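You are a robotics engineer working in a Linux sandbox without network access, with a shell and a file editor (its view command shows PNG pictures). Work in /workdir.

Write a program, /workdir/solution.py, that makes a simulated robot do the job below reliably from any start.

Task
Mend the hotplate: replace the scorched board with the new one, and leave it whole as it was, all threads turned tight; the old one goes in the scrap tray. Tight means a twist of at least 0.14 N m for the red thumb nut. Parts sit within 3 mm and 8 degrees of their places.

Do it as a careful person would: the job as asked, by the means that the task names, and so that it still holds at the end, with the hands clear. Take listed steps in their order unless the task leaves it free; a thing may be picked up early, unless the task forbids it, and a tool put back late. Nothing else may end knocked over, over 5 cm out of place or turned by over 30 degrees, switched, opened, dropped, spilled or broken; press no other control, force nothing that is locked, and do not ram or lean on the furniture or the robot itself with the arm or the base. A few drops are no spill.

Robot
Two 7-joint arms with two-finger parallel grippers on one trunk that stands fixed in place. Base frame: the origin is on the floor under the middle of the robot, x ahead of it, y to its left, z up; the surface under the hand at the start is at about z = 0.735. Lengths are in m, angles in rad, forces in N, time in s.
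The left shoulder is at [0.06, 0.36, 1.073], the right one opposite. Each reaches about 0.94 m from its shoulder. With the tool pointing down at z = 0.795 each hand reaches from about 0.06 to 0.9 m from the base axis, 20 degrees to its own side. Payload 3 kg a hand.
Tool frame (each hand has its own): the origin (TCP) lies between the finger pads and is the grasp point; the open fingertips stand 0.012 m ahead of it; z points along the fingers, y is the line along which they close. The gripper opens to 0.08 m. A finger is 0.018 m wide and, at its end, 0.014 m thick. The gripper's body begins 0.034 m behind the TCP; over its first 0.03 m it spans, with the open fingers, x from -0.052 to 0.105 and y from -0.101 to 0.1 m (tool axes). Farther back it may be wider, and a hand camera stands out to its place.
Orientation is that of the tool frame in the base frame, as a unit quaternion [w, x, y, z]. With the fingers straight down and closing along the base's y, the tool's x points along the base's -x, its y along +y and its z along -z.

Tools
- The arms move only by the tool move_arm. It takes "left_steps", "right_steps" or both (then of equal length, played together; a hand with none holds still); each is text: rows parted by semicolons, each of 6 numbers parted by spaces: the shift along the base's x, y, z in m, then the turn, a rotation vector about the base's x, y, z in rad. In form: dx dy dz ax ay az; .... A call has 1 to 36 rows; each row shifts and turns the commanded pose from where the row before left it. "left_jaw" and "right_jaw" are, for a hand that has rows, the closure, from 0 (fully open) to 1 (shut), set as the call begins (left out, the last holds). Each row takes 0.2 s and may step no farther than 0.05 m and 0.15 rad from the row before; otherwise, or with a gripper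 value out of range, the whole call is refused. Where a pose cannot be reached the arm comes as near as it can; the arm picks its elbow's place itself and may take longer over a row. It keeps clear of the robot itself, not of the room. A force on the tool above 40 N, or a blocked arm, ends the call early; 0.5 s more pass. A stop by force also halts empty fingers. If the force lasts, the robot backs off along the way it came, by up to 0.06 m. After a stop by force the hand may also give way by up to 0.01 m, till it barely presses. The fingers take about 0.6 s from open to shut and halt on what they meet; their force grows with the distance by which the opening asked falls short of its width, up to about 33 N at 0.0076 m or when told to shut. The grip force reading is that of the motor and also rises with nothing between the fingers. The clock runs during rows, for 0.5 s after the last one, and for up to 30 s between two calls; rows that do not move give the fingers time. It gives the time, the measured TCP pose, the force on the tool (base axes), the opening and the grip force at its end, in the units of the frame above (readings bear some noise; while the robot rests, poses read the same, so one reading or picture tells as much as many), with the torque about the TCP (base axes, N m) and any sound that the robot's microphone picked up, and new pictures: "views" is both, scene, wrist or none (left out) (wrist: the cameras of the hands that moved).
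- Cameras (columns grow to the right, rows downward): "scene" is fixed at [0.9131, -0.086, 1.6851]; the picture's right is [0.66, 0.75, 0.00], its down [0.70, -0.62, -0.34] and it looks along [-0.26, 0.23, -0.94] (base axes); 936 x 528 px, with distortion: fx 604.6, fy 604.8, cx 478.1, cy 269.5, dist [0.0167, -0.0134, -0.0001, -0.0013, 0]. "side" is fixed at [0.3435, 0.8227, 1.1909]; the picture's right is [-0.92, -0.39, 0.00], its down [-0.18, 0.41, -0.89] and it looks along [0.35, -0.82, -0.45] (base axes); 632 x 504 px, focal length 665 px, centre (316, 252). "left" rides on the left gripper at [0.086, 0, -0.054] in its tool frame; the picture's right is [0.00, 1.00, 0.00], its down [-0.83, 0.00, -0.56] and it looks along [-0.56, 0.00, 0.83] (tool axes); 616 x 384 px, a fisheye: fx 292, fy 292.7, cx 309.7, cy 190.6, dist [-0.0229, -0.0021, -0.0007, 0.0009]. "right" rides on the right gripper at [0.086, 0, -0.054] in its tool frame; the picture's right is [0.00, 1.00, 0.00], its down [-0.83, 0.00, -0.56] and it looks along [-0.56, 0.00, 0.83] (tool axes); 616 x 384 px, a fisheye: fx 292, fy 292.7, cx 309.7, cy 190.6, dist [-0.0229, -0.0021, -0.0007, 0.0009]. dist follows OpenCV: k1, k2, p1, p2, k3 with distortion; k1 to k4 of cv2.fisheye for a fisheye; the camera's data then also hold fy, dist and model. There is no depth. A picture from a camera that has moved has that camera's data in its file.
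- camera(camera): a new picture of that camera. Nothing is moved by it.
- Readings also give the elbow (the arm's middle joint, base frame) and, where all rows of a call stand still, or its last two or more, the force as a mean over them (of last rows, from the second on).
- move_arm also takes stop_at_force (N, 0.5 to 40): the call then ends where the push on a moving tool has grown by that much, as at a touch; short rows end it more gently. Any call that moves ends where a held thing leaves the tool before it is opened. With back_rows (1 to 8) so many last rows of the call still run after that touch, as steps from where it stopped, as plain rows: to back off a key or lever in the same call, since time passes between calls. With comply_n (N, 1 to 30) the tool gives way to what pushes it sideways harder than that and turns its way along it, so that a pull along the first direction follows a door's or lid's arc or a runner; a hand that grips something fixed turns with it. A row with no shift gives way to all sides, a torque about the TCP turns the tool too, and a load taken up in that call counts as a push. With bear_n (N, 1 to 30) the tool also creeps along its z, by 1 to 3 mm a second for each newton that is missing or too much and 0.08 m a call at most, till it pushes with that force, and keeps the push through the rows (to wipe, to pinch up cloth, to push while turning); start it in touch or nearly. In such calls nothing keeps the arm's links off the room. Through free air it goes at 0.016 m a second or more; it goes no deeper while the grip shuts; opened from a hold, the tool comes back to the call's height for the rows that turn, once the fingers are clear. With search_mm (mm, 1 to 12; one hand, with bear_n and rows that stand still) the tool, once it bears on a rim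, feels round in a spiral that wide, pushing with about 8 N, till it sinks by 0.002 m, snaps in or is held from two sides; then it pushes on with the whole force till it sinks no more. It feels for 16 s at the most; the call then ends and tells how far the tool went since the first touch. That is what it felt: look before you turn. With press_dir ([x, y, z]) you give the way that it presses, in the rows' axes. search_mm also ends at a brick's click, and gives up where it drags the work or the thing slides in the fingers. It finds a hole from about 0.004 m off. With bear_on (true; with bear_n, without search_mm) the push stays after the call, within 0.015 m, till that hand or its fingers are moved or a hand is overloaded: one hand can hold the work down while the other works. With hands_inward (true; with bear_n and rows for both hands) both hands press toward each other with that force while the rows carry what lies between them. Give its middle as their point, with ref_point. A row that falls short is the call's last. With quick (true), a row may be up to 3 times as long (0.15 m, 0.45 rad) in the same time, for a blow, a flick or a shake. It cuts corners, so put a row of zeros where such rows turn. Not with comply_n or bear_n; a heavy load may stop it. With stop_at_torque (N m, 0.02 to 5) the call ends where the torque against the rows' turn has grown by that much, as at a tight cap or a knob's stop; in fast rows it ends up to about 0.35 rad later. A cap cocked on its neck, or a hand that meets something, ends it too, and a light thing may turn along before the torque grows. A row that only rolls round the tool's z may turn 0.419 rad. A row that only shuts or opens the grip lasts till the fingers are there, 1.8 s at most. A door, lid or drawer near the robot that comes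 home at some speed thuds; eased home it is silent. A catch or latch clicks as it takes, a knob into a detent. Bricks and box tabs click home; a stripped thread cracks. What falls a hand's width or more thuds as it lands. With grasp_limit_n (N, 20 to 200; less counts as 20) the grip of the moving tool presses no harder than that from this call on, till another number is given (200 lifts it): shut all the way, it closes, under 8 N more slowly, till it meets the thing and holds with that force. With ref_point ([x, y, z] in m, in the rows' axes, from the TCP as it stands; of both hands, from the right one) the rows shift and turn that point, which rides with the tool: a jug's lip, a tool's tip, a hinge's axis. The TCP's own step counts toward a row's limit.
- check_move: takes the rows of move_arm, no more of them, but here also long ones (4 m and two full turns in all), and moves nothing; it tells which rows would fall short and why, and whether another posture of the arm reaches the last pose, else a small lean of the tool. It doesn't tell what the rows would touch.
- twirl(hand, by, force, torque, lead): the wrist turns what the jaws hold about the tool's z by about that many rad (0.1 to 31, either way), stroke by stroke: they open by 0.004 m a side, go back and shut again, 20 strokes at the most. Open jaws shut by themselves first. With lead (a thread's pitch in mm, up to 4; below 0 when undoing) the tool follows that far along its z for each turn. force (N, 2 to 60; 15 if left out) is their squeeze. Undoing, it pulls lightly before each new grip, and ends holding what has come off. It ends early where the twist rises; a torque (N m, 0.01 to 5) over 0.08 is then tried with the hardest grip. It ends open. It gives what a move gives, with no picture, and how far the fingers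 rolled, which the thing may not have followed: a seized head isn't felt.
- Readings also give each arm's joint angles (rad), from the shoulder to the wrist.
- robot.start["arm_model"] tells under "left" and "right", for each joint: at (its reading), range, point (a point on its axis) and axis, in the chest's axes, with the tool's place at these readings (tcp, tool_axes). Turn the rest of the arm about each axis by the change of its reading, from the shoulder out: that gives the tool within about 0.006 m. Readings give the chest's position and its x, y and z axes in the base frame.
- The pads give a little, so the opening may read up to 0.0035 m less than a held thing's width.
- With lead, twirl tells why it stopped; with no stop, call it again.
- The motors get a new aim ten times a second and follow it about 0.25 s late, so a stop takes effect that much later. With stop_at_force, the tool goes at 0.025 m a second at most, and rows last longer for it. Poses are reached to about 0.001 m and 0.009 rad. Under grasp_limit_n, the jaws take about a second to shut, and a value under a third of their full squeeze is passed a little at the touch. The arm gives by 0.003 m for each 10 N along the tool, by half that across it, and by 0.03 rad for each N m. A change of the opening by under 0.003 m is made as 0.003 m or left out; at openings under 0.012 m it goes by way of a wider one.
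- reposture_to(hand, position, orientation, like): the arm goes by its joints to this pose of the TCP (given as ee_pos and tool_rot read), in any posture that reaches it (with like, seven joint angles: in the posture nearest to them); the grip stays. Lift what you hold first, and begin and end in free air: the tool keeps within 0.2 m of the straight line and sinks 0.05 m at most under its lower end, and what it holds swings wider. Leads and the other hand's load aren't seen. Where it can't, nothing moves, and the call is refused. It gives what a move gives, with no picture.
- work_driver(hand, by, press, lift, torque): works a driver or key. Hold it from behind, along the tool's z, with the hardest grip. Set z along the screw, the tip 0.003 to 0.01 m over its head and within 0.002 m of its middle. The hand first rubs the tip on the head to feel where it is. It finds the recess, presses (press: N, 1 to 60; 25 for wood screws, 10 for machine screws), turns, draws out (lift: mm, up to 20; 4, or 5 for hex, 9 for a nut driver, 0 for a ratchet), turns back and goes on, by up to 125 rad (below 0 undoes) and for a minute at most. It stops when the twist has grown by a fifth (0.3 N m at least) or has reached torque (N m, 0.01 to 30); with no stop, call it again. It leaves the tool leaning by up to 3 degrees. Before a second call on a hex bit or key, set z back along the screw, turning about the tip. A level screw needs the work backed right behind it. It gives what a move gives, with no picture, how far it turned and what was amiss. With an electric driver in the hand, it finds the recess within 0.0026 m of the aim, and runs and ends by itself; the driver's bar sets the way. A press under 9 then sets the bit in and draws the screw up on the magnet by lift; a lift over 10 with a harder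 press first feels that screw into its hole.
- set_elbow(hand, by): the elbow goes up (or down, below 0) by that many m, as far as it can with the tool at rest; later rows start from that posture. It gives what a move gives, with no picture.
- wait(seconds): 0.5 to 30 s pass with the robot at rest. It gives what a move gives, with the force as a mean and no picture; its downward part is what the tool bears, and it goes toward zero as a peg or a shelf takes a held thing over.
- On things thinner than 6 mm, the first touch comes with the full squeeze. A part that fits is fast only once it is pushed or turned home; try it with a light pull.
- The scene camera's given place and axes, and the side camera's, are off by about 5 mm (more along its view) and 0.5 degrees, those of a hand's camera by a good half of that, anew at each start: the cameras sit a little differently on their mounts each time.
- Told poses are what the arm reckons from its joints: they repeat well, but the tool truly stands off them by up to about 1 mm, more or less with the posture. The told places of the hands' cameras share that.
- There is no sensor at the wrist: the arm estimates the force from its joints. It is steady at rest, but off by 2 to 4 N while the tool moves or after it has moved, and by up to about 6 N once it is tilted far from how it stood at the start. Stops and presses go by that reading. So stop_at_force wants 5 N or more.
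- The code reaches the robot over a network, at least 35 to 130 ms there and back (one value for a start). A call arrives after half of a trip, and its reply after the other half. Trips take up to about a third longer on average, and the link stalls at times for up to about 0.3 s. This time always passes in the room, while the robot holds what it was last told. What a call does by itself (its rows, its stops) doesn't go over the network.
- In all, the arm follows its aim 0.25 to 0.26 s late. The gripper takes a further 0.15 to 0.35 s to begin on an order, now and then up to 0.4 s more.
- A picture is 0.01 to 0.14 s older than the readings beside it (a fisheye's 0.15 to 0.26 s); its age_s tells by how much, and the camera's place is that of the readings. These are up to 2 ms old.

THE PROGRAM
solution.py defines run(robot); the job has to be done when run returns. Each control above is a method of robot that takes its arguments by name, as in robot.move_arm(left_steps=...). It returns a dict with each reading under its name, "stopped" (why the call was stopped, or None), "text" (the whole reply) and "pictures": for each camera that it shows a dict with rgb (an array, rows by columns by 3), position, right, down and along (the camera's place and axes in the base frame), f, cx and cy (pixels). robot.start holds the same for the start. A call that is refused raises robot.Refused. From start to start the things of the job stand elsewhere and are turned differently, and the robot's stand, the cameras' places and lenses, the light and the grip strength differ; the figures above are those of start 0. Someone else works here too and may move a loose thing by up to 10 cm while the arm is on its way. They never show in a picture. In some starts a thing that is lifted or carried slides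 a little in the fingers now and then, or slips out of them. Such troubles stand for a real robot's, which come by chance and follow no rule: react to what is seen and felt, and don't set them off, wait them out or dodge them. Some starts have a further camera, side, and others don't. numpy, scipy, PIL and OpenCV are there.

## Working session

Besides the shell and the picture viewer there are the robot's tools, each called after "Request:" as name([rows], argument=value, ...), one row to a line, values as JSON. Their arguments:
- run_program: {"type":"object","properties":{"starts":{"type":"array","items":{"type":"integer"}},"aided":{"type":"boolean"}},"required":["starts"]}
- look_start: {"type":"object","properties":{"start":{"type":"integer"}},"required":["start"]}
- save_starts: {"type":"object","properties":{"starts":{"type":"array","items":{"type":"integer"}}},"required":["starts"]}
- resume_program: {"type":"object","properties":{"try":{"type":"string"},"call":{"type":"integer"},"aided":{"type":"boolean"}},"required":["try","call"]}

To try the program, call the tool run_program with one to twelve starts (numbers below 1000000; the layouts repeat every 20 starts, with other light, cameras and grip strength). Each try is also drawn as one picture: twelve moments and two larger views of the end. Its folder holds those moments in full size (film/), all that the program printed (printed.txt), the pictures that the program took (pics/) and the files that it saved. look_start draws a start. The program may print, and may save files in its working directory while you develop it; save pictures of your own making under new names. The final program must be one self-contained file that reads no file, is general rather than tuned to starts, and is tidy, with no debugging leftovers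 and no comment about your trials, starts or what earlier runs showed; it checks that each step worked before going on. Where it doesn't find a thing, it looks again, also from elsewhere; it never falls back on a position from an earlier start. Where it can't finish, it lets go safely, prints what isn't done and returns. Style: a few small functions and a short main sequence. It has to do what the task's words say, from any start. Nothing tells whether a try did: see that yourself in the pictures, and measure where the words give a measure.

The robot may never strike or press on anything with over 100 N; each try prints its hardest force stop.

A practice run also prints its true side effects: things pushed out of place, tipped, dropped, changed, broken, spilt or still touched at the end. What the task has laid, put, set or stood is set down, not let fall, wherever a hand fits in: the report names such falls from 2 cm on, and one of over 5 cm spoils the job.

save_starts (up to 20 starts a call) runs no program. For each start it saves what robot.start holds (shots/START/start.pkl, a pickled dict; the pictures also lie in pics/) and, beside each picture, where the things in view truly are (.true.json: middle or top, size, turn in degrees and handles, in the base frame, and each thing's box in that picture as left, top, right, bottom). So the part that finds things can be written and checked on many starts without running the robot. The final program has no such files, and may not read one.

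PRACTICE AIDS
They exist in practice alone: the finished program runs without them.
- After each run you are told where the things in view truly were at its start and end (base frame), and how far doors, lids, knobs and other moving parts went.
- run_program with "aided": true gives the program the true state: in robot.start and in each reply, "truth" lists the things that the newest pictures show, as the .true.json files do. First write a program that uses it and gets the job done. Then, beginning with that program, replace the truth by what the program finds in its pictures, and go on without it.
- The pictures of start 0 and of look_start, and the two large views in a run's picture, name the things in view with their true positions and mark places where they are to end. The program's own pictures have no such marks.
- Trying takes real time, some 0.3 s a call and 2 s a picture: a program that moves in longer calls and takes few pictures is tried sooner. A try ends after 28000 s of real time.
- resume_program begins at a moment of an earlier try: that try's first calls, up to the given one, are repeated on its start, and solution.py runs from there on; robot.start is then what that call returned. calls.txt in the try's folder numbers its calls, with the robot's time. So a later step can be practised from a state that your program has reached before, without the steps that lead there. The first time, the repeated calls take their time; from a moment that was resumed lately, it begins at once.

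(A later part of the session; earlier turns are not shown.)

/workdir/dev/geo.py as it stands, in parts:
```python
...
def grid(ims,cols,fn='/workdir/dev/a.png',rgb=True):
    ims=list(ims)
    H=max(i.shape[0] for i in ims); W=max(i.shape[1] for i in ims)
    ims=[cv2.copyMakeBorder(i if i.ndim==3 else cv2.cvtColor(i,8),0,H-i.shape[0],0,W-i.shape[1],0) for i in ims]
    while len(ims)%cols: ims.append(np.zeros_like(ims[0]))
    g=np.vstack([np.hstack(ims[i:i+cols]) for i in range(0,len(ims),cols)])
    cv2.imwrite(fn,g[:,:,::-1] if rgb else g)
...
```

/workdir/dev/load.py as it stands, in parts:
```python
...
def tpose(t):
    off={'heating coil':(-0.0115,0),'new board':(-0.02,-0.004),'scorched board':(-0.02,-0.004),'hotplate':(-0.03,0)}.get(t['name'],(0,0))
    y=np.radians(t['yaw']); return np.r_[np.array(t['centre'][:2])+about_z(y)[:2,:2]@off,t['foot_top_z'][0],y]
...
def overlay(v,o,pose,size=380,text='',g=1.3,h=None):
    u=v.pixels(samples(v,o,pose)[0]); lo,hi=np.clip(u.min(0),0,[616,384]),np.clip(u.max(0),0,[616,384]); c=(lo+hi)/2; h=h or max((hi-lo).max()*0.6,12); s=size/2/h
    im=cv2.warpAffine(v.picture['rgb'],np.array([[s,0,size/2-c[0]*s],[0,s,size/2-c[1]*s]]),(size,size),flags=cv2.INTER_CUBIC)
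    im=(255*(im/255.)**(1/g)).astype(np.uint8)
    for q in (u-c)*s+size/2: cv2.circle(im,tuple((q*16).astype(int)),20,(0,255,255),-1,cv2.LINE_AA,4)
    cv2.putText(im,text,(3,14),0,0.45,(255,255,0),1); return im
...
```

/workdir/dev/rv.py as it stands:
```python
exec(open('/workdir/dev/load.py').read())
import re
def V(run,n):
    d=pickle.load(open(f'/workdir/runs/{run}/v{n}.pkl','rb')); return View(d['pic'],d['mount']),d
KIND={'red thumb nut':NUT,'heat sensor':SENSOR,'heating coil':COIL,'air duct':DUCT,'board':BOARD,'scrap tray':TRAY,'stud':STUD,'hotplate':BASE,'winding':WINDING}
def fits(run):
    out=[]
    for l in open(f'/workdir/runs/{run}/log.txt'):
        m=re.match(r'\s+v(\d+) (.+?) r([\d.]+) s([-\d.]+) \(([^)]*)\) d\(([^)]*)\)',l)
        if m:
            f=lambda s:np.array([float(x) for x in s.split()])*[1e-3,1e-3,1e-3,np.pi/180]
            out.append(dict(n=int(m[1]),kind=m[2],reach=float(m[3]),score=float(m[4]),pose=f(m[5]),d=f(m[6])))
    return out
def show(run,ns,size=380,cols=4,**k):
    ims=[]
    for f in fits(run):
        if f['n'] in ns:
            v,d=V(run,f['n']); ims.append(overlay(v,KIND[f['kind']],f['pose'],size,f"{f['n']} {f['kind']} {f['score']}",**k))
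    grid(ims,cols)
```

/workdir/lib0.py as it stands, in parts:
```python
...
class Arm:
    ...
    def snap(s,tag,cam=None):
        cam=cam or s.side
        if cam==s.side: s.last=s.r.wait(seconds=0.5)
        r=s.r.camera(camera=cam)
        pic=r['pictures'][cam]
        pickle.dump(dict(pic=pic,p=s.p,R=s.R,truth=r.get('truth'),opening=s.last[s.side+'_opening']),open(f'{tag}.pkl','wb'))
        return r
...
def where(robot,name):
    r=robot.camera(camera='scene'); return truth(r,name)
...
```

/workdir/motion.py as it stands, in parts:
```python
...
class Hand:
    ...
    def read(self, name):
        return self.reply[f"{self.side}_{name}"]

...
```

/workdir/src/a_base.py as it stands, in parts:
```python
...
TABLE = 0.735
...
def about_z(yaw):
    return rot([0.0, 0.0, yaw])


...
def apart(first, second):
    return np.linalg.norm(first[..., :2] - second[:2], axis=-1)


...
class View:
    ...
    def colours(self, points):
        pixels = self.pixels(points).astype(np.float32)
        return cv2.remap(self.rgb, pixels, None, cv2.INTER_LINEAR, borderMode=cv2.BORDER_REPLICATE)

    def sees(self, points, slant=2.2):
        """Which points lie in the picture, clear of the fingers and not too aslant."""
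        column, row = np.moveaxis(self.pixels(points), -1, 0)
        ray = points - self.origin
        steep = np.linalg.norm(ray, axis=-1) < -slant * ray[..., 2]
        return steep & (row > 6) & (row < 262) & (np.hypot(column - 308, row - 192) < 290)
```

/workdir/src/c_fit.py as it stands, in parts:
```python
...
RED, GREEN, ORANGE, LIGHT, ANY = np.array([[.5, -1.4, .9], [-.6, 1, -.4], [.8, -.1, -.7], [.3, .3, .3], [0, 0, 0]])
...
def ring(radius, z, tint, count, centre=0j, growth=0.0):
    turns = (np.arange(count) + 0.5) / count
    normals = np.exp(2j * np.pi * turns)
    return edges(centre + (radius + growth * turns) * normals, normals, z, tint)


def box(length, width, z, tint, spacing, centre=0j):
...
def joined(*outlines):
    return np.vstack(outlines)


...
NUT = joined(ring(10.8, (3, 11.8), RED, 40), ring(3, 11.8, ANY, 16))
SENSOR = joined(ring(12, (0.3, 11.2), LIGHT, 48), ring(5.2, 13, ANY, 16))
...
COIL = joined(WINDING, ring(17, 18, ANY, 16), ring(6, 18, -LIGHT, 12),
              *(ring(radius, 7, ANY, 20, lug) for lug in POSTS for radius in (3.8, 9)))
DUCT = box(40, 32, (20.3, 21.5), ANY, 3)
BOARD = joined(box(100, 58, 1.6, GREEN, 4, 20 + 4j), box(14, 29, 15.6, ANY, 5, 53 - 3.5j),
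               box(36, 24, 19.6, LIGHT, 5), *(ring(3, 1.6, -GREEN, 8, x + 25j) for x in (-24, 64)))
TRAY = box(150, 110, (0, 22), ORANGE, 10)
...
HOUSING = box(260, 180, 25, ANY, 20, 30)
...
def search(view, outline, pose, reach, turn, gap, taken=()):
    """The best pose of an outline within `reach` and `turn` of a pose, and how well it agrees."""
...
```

```bash
cd /workdir
cat > dev/maps.py <<'E'
exec(open('/workdir/dev/rv.py').read())
def ns(run): return sorted(int(re.findall(r'v(\d+)',f)[-1]) for f in glob.glob(f'/workdir/runs/{run}/v*.pkl'))
def state(run,k=0):
    fs=sorted(glob.glob(f'/workdir/runs/{run}/state*.pkl'),key=lambda f:int(re.findall(r'state(\d+)',f)[0])); return pickle.load(open(fs[k],'rb'))
def mosaic(views,cells):
    out=np.zeros(cells.shape,np.float32); best=np.full(cells.shape[:2],9.)
    for v in views:
        d=np.where(v.sees(cells),np.linalg.norm(cells-v.origin,axis=-1),9); m=d<best; out[m]=v.colours(cells)[m]; best=np.minimum(best,d)
    return out
def drawmap(run):
    st=state(run,1 if len(glob.glob(f'/workdir/runs/{run}/state*.pkl'))>1 else 0); bare=st['bare']
    cells=st['cells'][0]+np.stack(np.broadcast_arrays(*np.ogrid[:bare.shape[0],:bare.shape[1]],0),-1)*0.0015
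    vs=[V(run,n) for n in ns(run)[:16]]; vs=[v for v,d in vs if abs(d['pose'][2]-0.98)<0.003]
    im=mosaic(vs,cells); im=(255*(im/255)**0.8); im[~bare]=im[~bare]*[0.7,0.7,0.7]+[0,0,70]; im=im.astype(np.uint8).copy()
    outl=[HOUSING,TRAY,BOARD,BOARD,SENSOR,NUT,NUT,NUT,COIL,DUCT]
    for t,o in zip(st['things'],outl):
        for p,c in ((None if t['seated'] else t['pose'],(0,255,0)),(t['spot'],(255,255,0))):
            if p is not None:
                q=(o[:,:2]@about_z(p[3])[:2,:2].T+p[:2]-cells[0,0,:2])/0.0015
                cv2.polylines(im,[cv2.convexHull(np.int32(q[:,::-1]))],True,c,1)
    im=im[::-1,::-1].copy(); cv2.putText(im,run,(3,14),0,0.5,(255,255,255),1); return im
E
python3 -c "
exec(open('dev/maps.py').read())
grid([cv2.resize(drawmap('015_start%d'%s),None,fx=1.2,fy=1.2) for s in (20,34,35,36,28,29,30,31)],2)
"
```

```text
(no output)
```

View /workdir/dev/a.png

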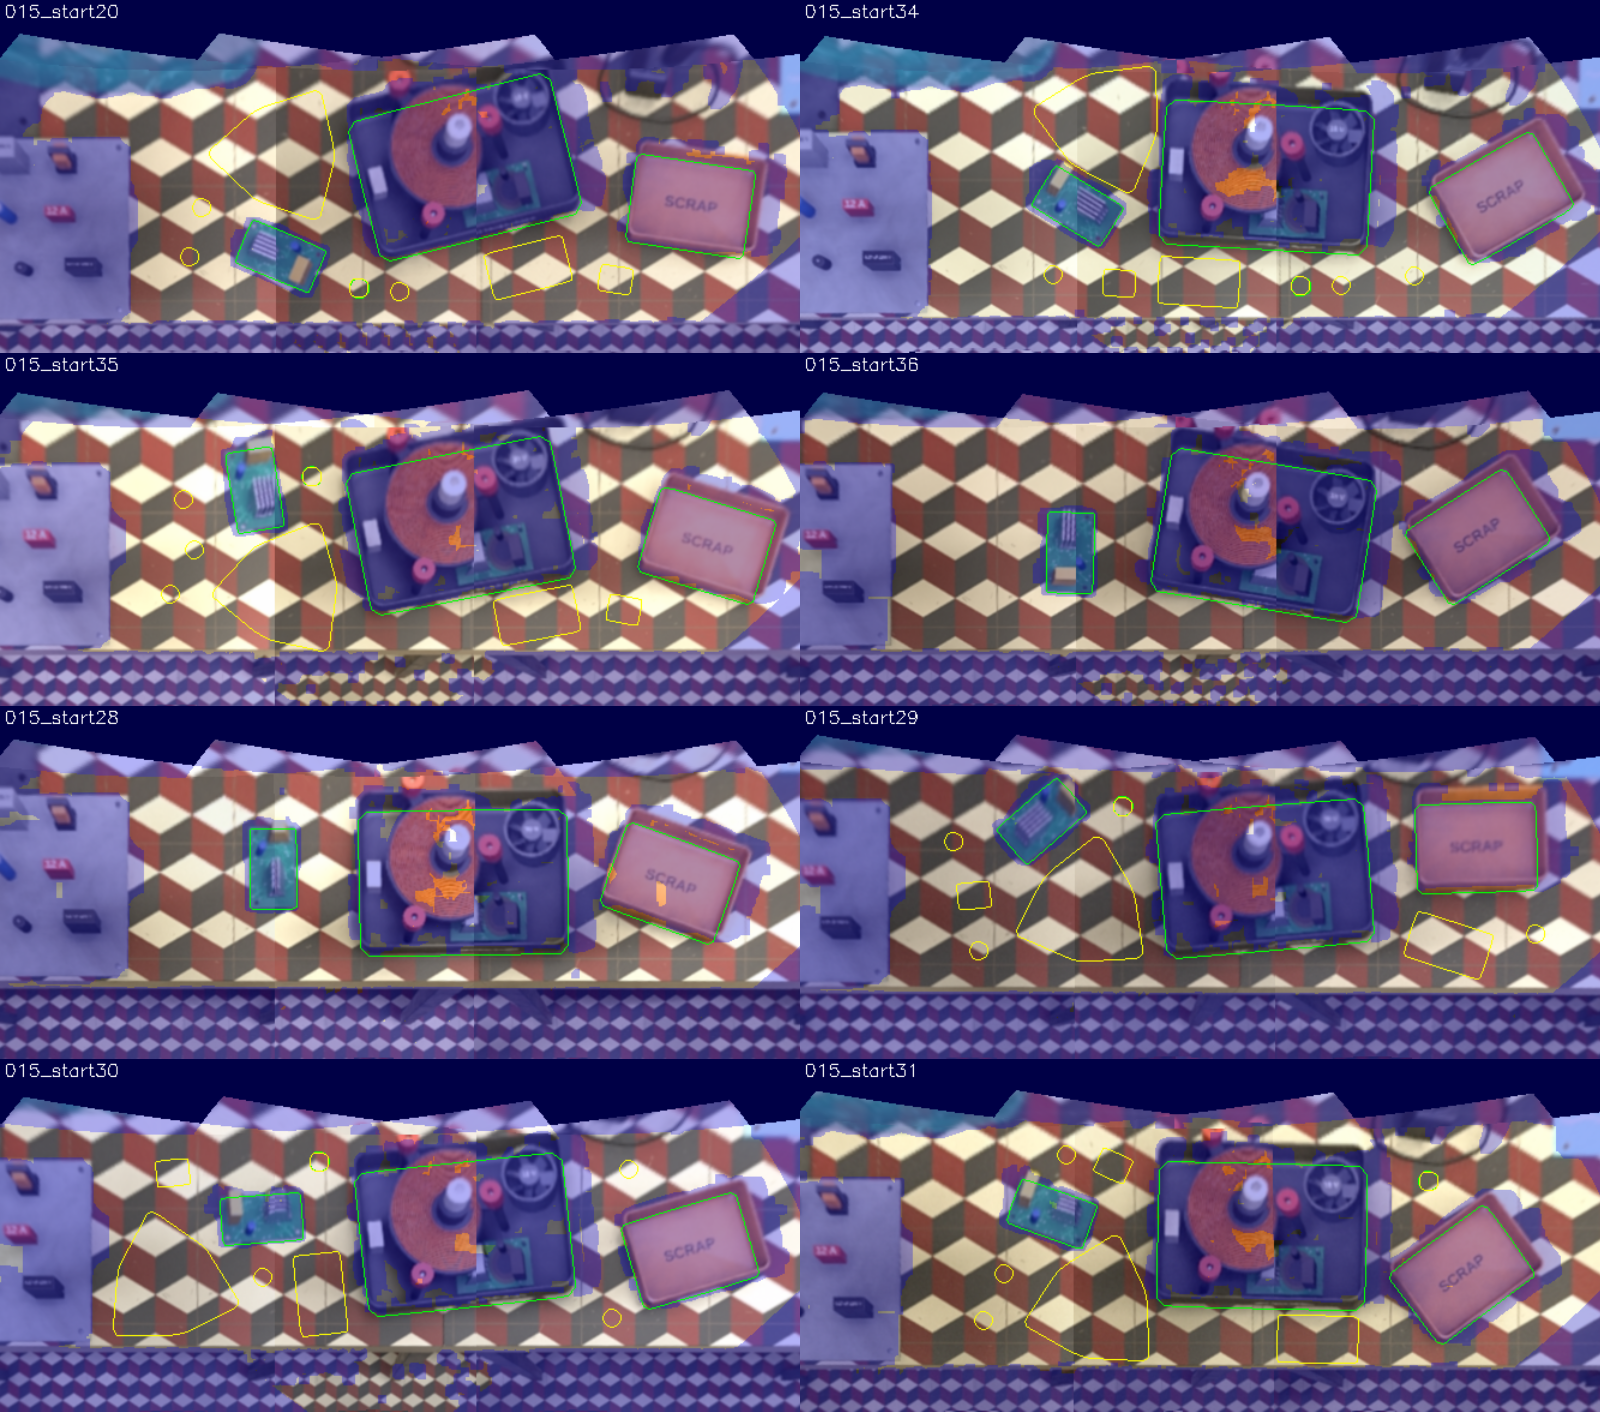

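```bash
cd /workdir; f(){ sed -n "/$2/,/$3/p" runs/015_start$1/log.txt | grep -vE "row [1-5] |left_moment" | sed -E 's/ F\[.*//; s/ r0\.00[0-9]//' | cut -c1-125 | head -$4; echo; }; f 34 "put_in new board" "put_in air" 23; f 29 "put_in new board" "put_in air" 26; f 29 "put_in thumb nut 3" twirl 26; f 31 "put_in thumb nut 1" twirl 36
```

```text
== put_in new board t778 call 258 real 1384
    v261 board s0.63 (701.8 462.7 735.0 58.2) d(-0.1 -0.9 0.0 -0.3) err(0.1 -1.2 0.0 0.2)
     #263 move_arm t786 p[701.7 462.  757.9]
    v266 board s0.38 (701.8 462.5 735.0 58.2) d(-0.2 -0.1 0.0 0.1) err(0.0 -1.4 0.0 0.2)
   seen (0.6 0.1 -22.9 0.1) held (0.8 0.0 -22.9 -0.0)
    v270 hotplate s0.58 (742.7 277.9 735.0 -92.3) d(0.1 0.3 0.0 0.4) err(-0.9 -1.0 0.0 0.7)
    v273 board s0.39 (688.2 238.8 812.1 -92.4) d(0.1 -0.9 0.0 -0.2) err(-0.5 -0.4 0.1 -0.4)
   seen (1.6 0.1 -22.9 -0.2) held (0.8 0.0 -22.9 -0.0)
   slide 1.1
     #275 move_arm t800 p[689.4 240.2 774. ]
   lower -> 7.7
    v280 hotplate s0.56 (743.0 277.7 735.0 -92.7) d(0.3 -0.2 0.0 -0.4) err(-0.6 -1.2 0.0 0.3)
    v283 board s0.38 (688.2 239.2 812.2 -92.7) d(-0.3 -0.7 0.0 -0.3) err(-0.5 0.1 0.2 -0.7)
   seen (1.5 -0.2 -22.9 -0.3) held (0.8 0.0 -22.9 -0.0)
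   slide 1.0
     #285 move_arm t812 p[688.9 239.1 773.9]
   lower -> 8.0
    v290 hotplate s0.54 (742.6 277.9 735.0 -92.5) d(-0.4 0.2 0.0 0.3) err(-1.0 -1.1 0.0 0.5)
    v293 board s0.38 (688.8 240.0 812.2 -92.9) d(-0.2 -0.6 0.0 -0.3) err(-0.2 -0.2 0.2 0.1)
   seen (1.3 -0.1 -22.9 -0.3) held (0.8 0.0 -22.9 -0.0)
   slide 0.8
     #295 move_arm t824 p[689.2 241.7 766.1]
   lower -> 0.2

== put_in new board t780 call 258 real 1279
    v261 board s0.60 (661.5 441.7 735.0 -49.4) d(-0.3 1.9 0.0 -0.5) err(0.6 -0.8 0.0 -0.4)
     #263 move_arm t788 p[661.7 441.3 757.4]
    v266 board s0.38 (661.1 441.2 735.0 -49.5) d(-0.3 -0.4 0.0 -0.1) err(0.3 -1.3 0.0 -0.5)
   seen (-0.3 -0.5 -22.3 -0.1) held (-0.4 0.0 -22.3 -0.0)
    v270 hotplate s0.53 (599.9 182.5 735.0 -85.3) d(-0.5 0.2 0.0 -0.1) err(-0.5 -1.3 0.0 -0.3)
    v273 board s0.35 (551.0 139.0 812.5 -85.6) d(-0.3 0.8 0.0 -0.4) err(-0.3 -0.6 5.5 -0.6) tilt4
   seen (-1.2 -0.2 -22.3 -0.4) held (-0.4 0.0 -22.3 -0.0)
   slide 1.0
     #275 move_arm t802 p[551.8 137.3 770.3]
   lower -> 2.8
    v281 hotplate s0.53 (599.3 182.4 735.0 -85.2) d(-0.6 -0.2 0.0 0.1) err(-1.0 -1.5 0.0 -0.2)
    v284 board s0.30 (549.7 139.3 812.5 -85.9) d(-0.1 0.8 0.0 -0.6) err(-0.5 -0.3 3.5 -0.9) tilt2
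   seen (-1.2 -0.1 -22.3 -0.6) held (-0.4 0.0 -22.3 -0.0)
   slide 1.1
     #286 move_arm t815 p[551.2 136.  775.7]
   lower -> 9.5
    v291 hotplate s0.55 (599.4 182.4 735.0 -85.1) d(0.1 0.0 0.0 0.0) err(-1.0 -1.5 0.0 -0.1)
    v294 board s0.34 (550.5 139.4 812.5 -85.2) d(-0.5 1.0 0.0 -0.4) err(-0.8 -0.2 2.5 -0.2) tilt1
   seen (-1.5 -0.4 -22.3 -0.4) held (-0.4 0.0 -22.3 -0.0)
   slide 1.2
     #296 move_arm t827 p[551.3 138.8 767.1]
   lower -> 1.2
    v303 hotplate s0.74 (600.2 182.6 735.0 -85.2) d(0.8 0.3 0.0 -0.1) err(-0.1 -1.2 0.0 -0.2)
    v306 board s0.59 (551.1 138.9 743.0 -85.3) d(-0.6 0.5 0.0 -0.1) err(-0.1 -1.6 0.0 -0.3)
== put_in air duct t837 call 306 real 1370

== put_in thumb nut 3 t901 call 362 real 1461
    v366 red thumb nut s0.58 (537.2 -190.1 735.0 80.0) d(-0.2 -0.0 0.0 0.0) err(-0.8 -1.1 0.0 0.0)
     #368 move_arm t909 p[ 537.3 -190.9  749.3]
    v371 red thumb nut s0.34 (537.4 -190.1 735.0 80.6) d(-0.0 0.0 0.0 0.0) err(-0.6 -1.1 0.0 0.0)
   seen (0.7 0.0 -14.3 0.0) held (0.7 0.0 -14.3 -0.0)
    v375 hotplate s0.57 (599.6 182.8 735.0 -85.1) d(-0.1 0.1 0.0 -0.1) err(-0.8 -1.1 0.0 -0.1)
    v378 red thumb nut s0.47 (526.2 216.1 820.3 -85.4) d(0.1 -1.7 0.0 0.0) err(0.2 -1.9 0.3 0.0)
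   seen (2.4 0.0 -14.3 0.0) held (0.7 0.0 -14.3 -0.0)
   slide 1.6
    v378 stud s0.77 (525.7 216.7 735.0 -85.1) d(0.3 -0.8 0.0 0.0) 
     #380 move_arm t924 p[526.1 217.6 799.9]
   lower -> 7.5
    v385 hotplate s0.61 (599.9 182.8 735.0 -85.0) d(0.2 0.0 0.0 0.1) err(-0.5 -1.1 0.0 -0.0)
    v388 red thumb nut s0.46 (525.3 216.2 820.8 -84.9) d(0.1 -1.5 0.0 0.0) err(-0.7 -1.8 -0.2 0.0)
   seen (2.2 -0.1 -14.3 0.0) held (0.7 0.0 -14.3 -0.0)
   slide 1.5
    v388 stud s0.75 (525.3 217.2 735.0 -85.0) d(-0.2 -0.3 0.0 0.0) 
     #390 move_arm t935 p[525.5 216.4 800.9]
   lower -> 8.6
    v395 hotplate s0.62 (599.7 182.8 735.0 -85.0) d(-0.1 0.0 0.0 0.0) err(-0.7 -1.1 0.0 -0.0)
    v398 red thumb nut s0.47 (525.2 215.8 820.8 -85.4) d(0.3 -1.6 0.0 0.0) err(0.2 -1.2 -0.2 0.0) tilt1
   seen (2.3 0.2 -14.3 0.0) held (0.7 0.0 -14.3 -0.0)
   slide 1.6
    v398 stud s0.79 (525.6 216.6 735.0 -85.0) d(0.2 -0.8 0.0 0.0) 
     #400 move_arm t946 p[525.4 218.9 796.9]
   lower -> 4.5

== put_in thumb nut 1 t1281 call 436 real 2066
    v440 red thumb nut s0.64 (684.2 364.2 735.0 -115.2) d(-0.3 -0.0 0.0 0.0) err(0.2 0.2 0.0 0.0)
     #442 move_arm t1290 p[684.2 364.2 749.4]
    v445 red thumb nut s0.38 (684.3 364.1 735.0 -119.0) d(0.2 -0.1 0.0 0.0) err(0.3 0.1 0.0 0.0)
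   seen (0.1 0.2 -14.3 0.0) held (0.1 0.0 -14.3 0.0)
    v449 hotplate s0.56 (569.4 156.4 735.0 -88.8) d(0.1 0.7 0.0 -0.0) err(-0.1 1.4 0.0 0.2)
    v452 red thumb nut s0.43 (571.4 74.1 820.3 -88.5) d(0.5 0.0 0.0 0.0) err(0.4 0.1 0.3 0.0)
   seen (0.1 0.5 -14.3 0.0) held (0.1 0.0 -14.3 0.0)
   slide 0.3
    v452 stud s0.77 (571.7 74.1 735.0 -88.8) d(0.6 -0.3 0.0 0.0) 
     #454 move_arm t1304 p[571.5  74.  799.6]
   lower -> 7.3
    v459 hotplate s0.55 (569.4 152.8 735.0 -88.9) d(-0.0 -3.6 0.0 -0.1) err(-0.1 0.8 0.0 0.1)
    v462 red thumb nut s0.41 (570.9 74.8 820.9 -89.0) d(0.1 3.7 0.0 0.0) err(-0.1 3.8 3.9 0.0) tilt4
   seen (-3.7 0.2 -14.3 0.0) held (0.1 0.0 -14.3 0.0)
   slide 3.7
  !! TROUBLE in put_in: the thumb nut 1 slid in the fingers
== let_go t1311 call 462 real 2120
    v465 red thumb nut s0.48 (686.9 367.1 820.8 -118.0) d(2.0 4.2 0.0 0.0) err(2.9 5.1 4.8 0.0) tilt4
   seen (-4.6 -0.2 -14.3 0.0) held (0.1 0.0 -14.3 0.0)
   slide 4.7
     #467 move_arm t1320 p[684.1 363.7 753.6]
   lower -> 4.3
== put_in thumb nut 1 t1324 call 470 real 2149
    v473 red thumb nut s0.62 (683.4 363.2 735.0 -118.5) d(-0.7 -0.5 0.0 0.0) err(0.4 0.2 0.0 0.0)
     #475 move_arm t1330 p[683.2 363.4 749.3]
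    v478 red thumb nut s0.38 (683.4 363.4 735.0 -118.5) d(0.1 0.2 0.0 0.0) err(0.4 0.4 0.0 0.0)
   seen (0.1 0.0 -14.1 0.0) held (0.3 0.0 -14.1 0.0)
    v482 hotplate s0.59 (569.6 153.1 735.0 -88.8) d(0.2 0.3 0.0 0.1) err(0.1 1.1 0.0 0.2)
    v485 red thumb nut s0.42 (571.1 71.9 820.7 -88.7) d(-0.2 0.5 0.0 0.0) err(0.1 0.9 -0.3 0.0)
   seen (-0.2 -0.2 -14.1 0.0) held (0.3 0.0 -14.1 0.0)
   slide 0.3
    v485 stud s0.78 (571.0 71.0 735.0 -88.8) d(-0.3 -0.2 0.0 0.0) 
     #487 move_arm t1345 p[570.8  71.6 796.4]
   lower -> 4.3
     #489 twirl t1409 p[569.5  70.6 794.6]
```

```bash
cd /workdir
python3 -c "
exec(open('dev/rv.py').read())
ims=[]
for s in (20,34,35,29,30,31):
    run='015_start%d'%s; F=[f for f in fits(run) if f['kind']=='heat sensor']
    for f in [F[0],F[3],F[1],F[2]]+F[4:7]:
        v,d=V(run,f['n']); ims.append(overlay(v,SENSOR,f['pose'],225,f\"{s} {f['n']} {f['score']}\",h=50 if d['load'] or d['opening']<0.03 else 42))
    while len(ims)%7: ims.append(ims[0]*0)
grid(ims,7)
"
```

```text
(no output)
```

View /workdir/dev/a.png

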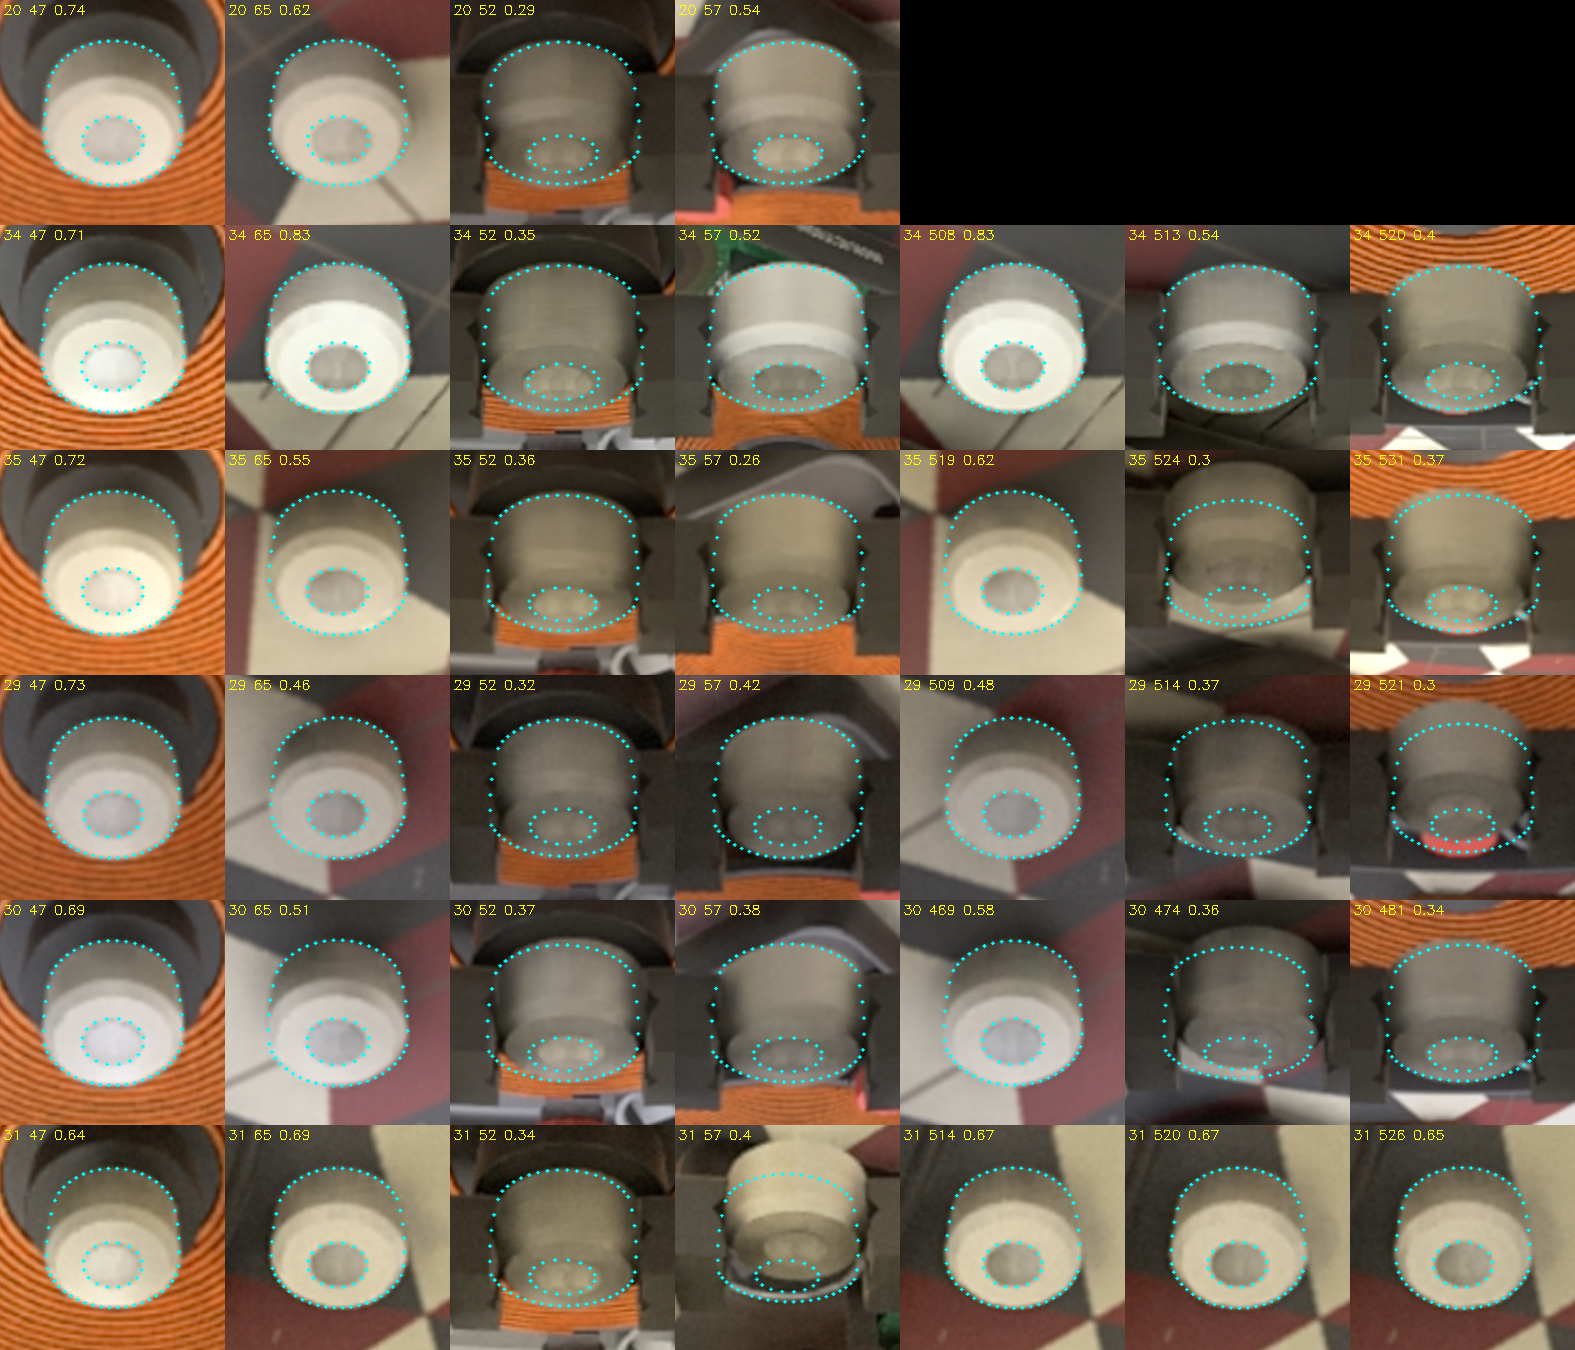

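```bash
cd /workdir; cat > dev/tl.py <<'E'
exec(open('/workdir/dev/maps.py').read())
def timeline(run):
    last={}
    for n in ns(run):
        d=pickle.load(open(f'/workdir/runs/{run}/v{n}.pkl','rb'))
        for t in d['truth']:
            if t['name'] in ('air duct','heat sensor','heating coil','new board','scorched board','scrap','hotplate'):
                c=np.array(t.get('centre',t.get('top')))[:2]; k=t['name']
                if k in last and np.linalg.norm(c-last[k][0])>0.012 and d['load']!=k and last[k][2]!=k: print(run,k,'moved',last[k][0],'->',c,'between v',last[k][1],n,'hand',d['pose'].round(3))
                last[k]=(c,n,d['load'])
            if d['load'] and (t['name']==d['load'] or 'nut' in t['name'] and 'nut' in d['load']) and np.hypot(*(np.array(t['centre'][:2])-d['pose'][:2]))<0.03 and t['centre'][2]>0.8 and t['tilt']>2: print(run,n,d['load'],'tilt',t['tilt'],'foot-tcp',round((t['foot_top_z'][0]-d['pose'][2])*1e3,1))
E
python3 -c "
exec(open('dev/tl.py').read())
for s in (20,34,35,29,30,31): timeline('015_start%d'%s)
"; grep -E "^==" runs/015_start20/log.txt | sed -n 8,14p; grep -E "v(2[5-9].|3..) board" runs/015_start{20,35}/log.txt | cut -c1-150 | head -14
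```

```text
015_start20 air duct moved [ 0.625 -0.04 ] -> [ 0.629 -0.122] between v 331 335 hand [ 0.624 -0.04   0.805  1.429]
015_start29 270 new board tilt 4 foot-tcp -27.7
015_start29 273 new board tilt 4 foot-tcp -27.8
015_start31 459 thumb nut 1 tilt 4 foot-tcp -18.0
015_start31 462 thumb nut 1 tilt 4 foot-tcp -18.2
015_start31 465 thumb nut 1 tilt 4 foot-tcp -19.1
== park air duct t746 call 204 real 1231
== scrap t778 call 228 real 1271
== park scorched board t778 call 228 real 1271
== put_in new board t874 call 303 real 1392
== put_in air duct t908 call 331 real 1438
== let_go t922 call 343 real 1454
== put_in air duct t922 call 343 real 1454
runs/015_start20/log.txt:    v253 board r0.008 s0.64 (630.2 89.4 735.0 -76.3) d(-0.8 0.1 0.0 -0.2) err(-1.0 -0.1 0.0 -0.3)
runs/015_start20/log.txt:    v282 board r0.008 s0.66 (630.9 89.4 735.0 -76.7) d(0.6 0.0 0.0 -0.4) err(-0.4 -0.0 0.0 -0.7)
runs/015_start20/log.txt:    v287 board r0.008 s0.39 (630.7 89.1 735.0 -76.6) d(0.1 -0.2 0.0 -0.0) err(0.4 -0.3 0.0 -0.6)
runs/015_start20/log.txt:    v294 board r0.008 s0.41 (715.7 -151.6 812.0 81.7) d(-0.0 -0.3 0.0 0.2) err(-0.5 -0.2 -0.0 -0.3)
runs/015_start20/log.txt:    v302 board r0.008 s0.69 (716.7 -151.4 739.0 80.9) d(0.0 -0.4 0.0 -0.1) err(-0.1 -1.0 0.0 -0.1)
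runs/015_start20/log.txt:    v306 board r0.008 s0.64 (657.9 401.7 735.0 -113.4) d(0.2 0.9 0.0 -0.3) err(-0.2 -0.3 0.0 -0.4)
runs/015_start20/log.txt:    v311 board r0.008 s0.39 (657.6 401.9 735.0 -113.6) d(0.1 0.0 0.0 -0.1) err(-0.5 -0.1 0.0 -0.6)
runs/015_start20/log.txt:    v318 board r0.008 s0.39 (713.9 129.1 811.3 -75.0) d(-0.2 -0.3 0.0 -0.0) err(-0.0 -0.1 0.3 -0.0)
runs/015_start20/log.txt:    v331 board r0.008 s0.62 (713.2 128.8 743.0 -75.3) d(0.7 0.3 0.0 0.0) err(-0.7 0.5 0.0 -0.3)
runs/015_start35/log.txt:    v253 board r0.008 s0.66 (654.9 105.6 735.0 -78.8) d(-0.1 -0.1 0.0 0.0) err(-0.3 0.7 0.0 0.2)
runs/015_start35/log.txt:    v282 board r0.008 s0.65 (655.4 105.3 735.0 -78.9) d(0.4 -0.3 0.0 -0.1) err(0.1 0.4 0.0 0.1)
runs/015_start35/log.txt:    v287 board r0.008 s0.39 (655.6 105.2 735.0 -79.3) d(0.2 -0.1 0.0 -0.1) err(0.4 0.3 0.0 -0.3)
runs/015_start35/log.txt:    v294 board r0.008 s0.40 (745.9 -145.2 812.9 72.6) d(-0.2 -0.2 0.0 -0.2) err(-0.0 0.1 -0.1 -0.4)
runs/015_start35/log.txt:    v302 board r0.008 s0.69 (746.6 -145.9 739.0 72.3) d(0.1 -0.2 0.0 -0.1) err(-0.1 -0.7 0.0 0.3)
```

```bash
cd /workdir
cat > dev/wide.py <<'E'
exec(open('/workdir/dev/maps.py').read())
def cases(runs,name,maxn=40,minh=0.16):
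    out=[]
    for run in runs:
        k=0
        for n in ns(run):
            v,d=V(run,n)
            if d['load'] or v.origin[2]-TABLE<minh or not d['mount'].any(): continue
            T=[t for t in d['truth'] if t['name']==name]
            for t in T:
                p=tpose(t)
                if abs(p[2]-TABLE)<0.002 and v.sees((p[:3]+[0,0,0.02])[None],1.5).all() and k<maxn: out.append((run,n,v,p,[tpose(o) for o in T if o is not t])); k+=1
    return out
E
python3 -c "
exec(open('dev/wide.py').read())
runs=['015_start%d'%s for s in (20,34,35,29,30,31)]+['014_start7']
rng=np.random.default_rng(0)
VAR={'heat sensor':{'light':SENSOR,'any':joined(ring(12,(0.3,11.2),ANY,48),ring(5.2,13,ANY,16)),
 'any+top':joined(ring(12,(0.3,11.2),ANY,32),ring(11,12.3,LIGHT,24),ring(5.2,13,ANY,16)),
 'top':joined(ring(12,(0.3,11.2),ANY,16),ring(11.3,12,LIGHT,40),ring(5.2,13,-LIGHT,16))},
 'air duct':{'any':DUCT,'light':box(40,32,(20.3,21.5),LIGHT,3)},'red thumb nut':{'red':NUT}}
for name,vs in VAR.items():
    C=cases(runs,name,6); print(name,len(C))
    for k,o in vs.items():
        size=np.hypot(*o[:,:2].T).max(); ok=0; ts=[]; fs=[]
        for run,n,v,p,others in C:
            c=p+np.r_[rng.uniform(-.05,.05,2),0,0]; turn=np.pi/2 if 'duct' in name else 0
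            q,s=search(v,o,c,0.13,turn,0.0015+size/20,others); hit=apart(q,p)<0.006; ok+=hit
            ts.append(search(v,o,p,0.004,0.1 if turn else 0,0.0015)[1]); fs.append(search(v,o,c+[.03,0,0,0],0.13,turn,0.0015+size/20,others+[p])[1])
        print('  ',k,ok,'true',np.percentile(ts,[0,10,50]).round(2),'false',np.percentile(fs,[50,90,100]).round(2))
"
```

```text
heat sensor 4
   light 4 true [0.59 0.59 0.61] false [0.47 0.52 0.54]
   any 4 true [0.56 0.56 0.58] false [0.62 0.63 0.64]
   any+top 4 true [0.59 0.59 0.59] false [0.48 0.53 0.54]
   top 3 true [0.38 0.46 0.64] false [0.46 0.53 0.56]
air duct 0Traceback (most recent call last):
  File "<string>", line 17, in <module>
    print('  ',k,ok,'true',np.percentile(ts,[0,10,50]).round(2),'false',np.percentile(fs,[50,90,100]).round(2))
                           ~~~~~~~~~~~~~^^^^^^^^^^^^^^
    return _quantile_unchecked(
        a, q, axis, out, overwrite_input, method, keepdims, weights)
    return _ureduce(a,
                    func=_quantile_ureduce_func,
    ...<5 lines>...
                    overwrite_input=overwrite_input,
                    method=method)
    r = func(a, **kwargs)
    result = _quantile(arr,
                       quantiles=q,
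    ...<2 lines>...
                       out=out,
                       weights=wgt)
    slices_having_nans = np.isnan(arr[-1, ...])
                                  ~~~^^^^^^^^^
IndexError: index -1 is out of bounds for axis 0 with size 0
```

```bash
cd /workdir; python3 -c "
exec(open('dev/wide.py').read())
runs=['015_start%d'%s for s in (20,34,35,29,30,31)]+['014_start7']
C=[]
for run in runs:
    F=[f for f in fits(run) if f['kind']=='heat sensor' and V(run,f['n'])[1]['opening']>0.07][:2]; C+=[(V(run,f['n'])[0],f['pose']) for f in F]
def ev(k,o):
    R=[search(v,o,p,0.004,0,0.0015) for v,p in C]
    fw=[1e3*(q-p)[:2]@(p[:2]-v.origin[:2])/np.linalg.norm(p[:2]-v.origin[:2]) for (q,s),(v,p) in zip(R,C)]
    print(k,np.round([s for q,s in R],2),np.round(np.mean([s for q,s in R]),3),'fw',np.round(np.mean(fw),2),np.round(np.std(fw),2))
ev('old',SENSOR)
for r,z in ((12,11.2),(12,10.5),(11.6,11.2),(11.6,11.8),(11,12.3)):
    ev((r,z),joined(ring(12,(0.3,11.2),ANY,24),ring(r,z,LIGHT,32),ring(5.2,13,ANY,16)))
for r,z in ((5,13),(5,13.4),(5.4,13)):
    ev(('disc',r,z),joined(ring(12,(0.3,11.2),ANY,24),ring(12,11.2,LIGHT,32),ring(r,z,ANY,16)))
"
```

```text
old [0.74 0.62 0.71 0.83 0.72 0.55 0.73 0.46 0.69 0.51 0.64 0.69 0.66 0.78] 0.665 fw -0.0 0.04
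(12, 11.2) [0.75 0.66 0.72 0.83 0.73 0.6  0.73 0.66 0.7  0.63 0.67 0.78 0.69 0.79] 0.709 fw -0.02 0.08
(12, 10.5) [0.74 0.66 0.72 0.83 0.73 0.6  0.72 0.65 0.7  0.62 0.68 0.78 0.68 0.79] 0.707 fw 0.18 0.07
(11.6, 11.2) [0.74 0.66 0.72 0.82 0.72 0.61 0.72 0.65 0.7  0.64 0.67 0.77 0.68 0.79] 0.706 fw -0.06 0.07
(11.6, 11.8) [0.74 0.66 0.72 0.82 0.72 0.6  0.72 0.64 0.7  0.63 0.66 0.77 0.68 0.78] 0.702 fw -0.26 0.07
(11, 12.3) [0.69 0.63 0.68 0.78 0.67 0.6  0.68 0.61 0.65 0.61 0.65 0.71 0.65 0.74] 0.667 fw 0.13 0.47
('disc', 5, 13) [0.74 0.66 0.72 0.83 0.72 0.6  0.72 0.66 0.69 0.62 0.67 0.78 0.68 0.79] 0.706 fw -0.03 0.08
('disc', 5, 13.4) [0.74 0.66 0.73 0.83 0.72 0.6  0.72 0.65 0.7  0.62 0.69 0.78 0.69 0.79] 0.709 fw -0.06 0.18
('disc', 5.4, 13) [0.75 0.66 0.73 0.82 0.74 0.59 0.73 0.65 0.71 0.62 0.68 0.78 0.69 0.79] 0.71 fw -0.02 0.09
```

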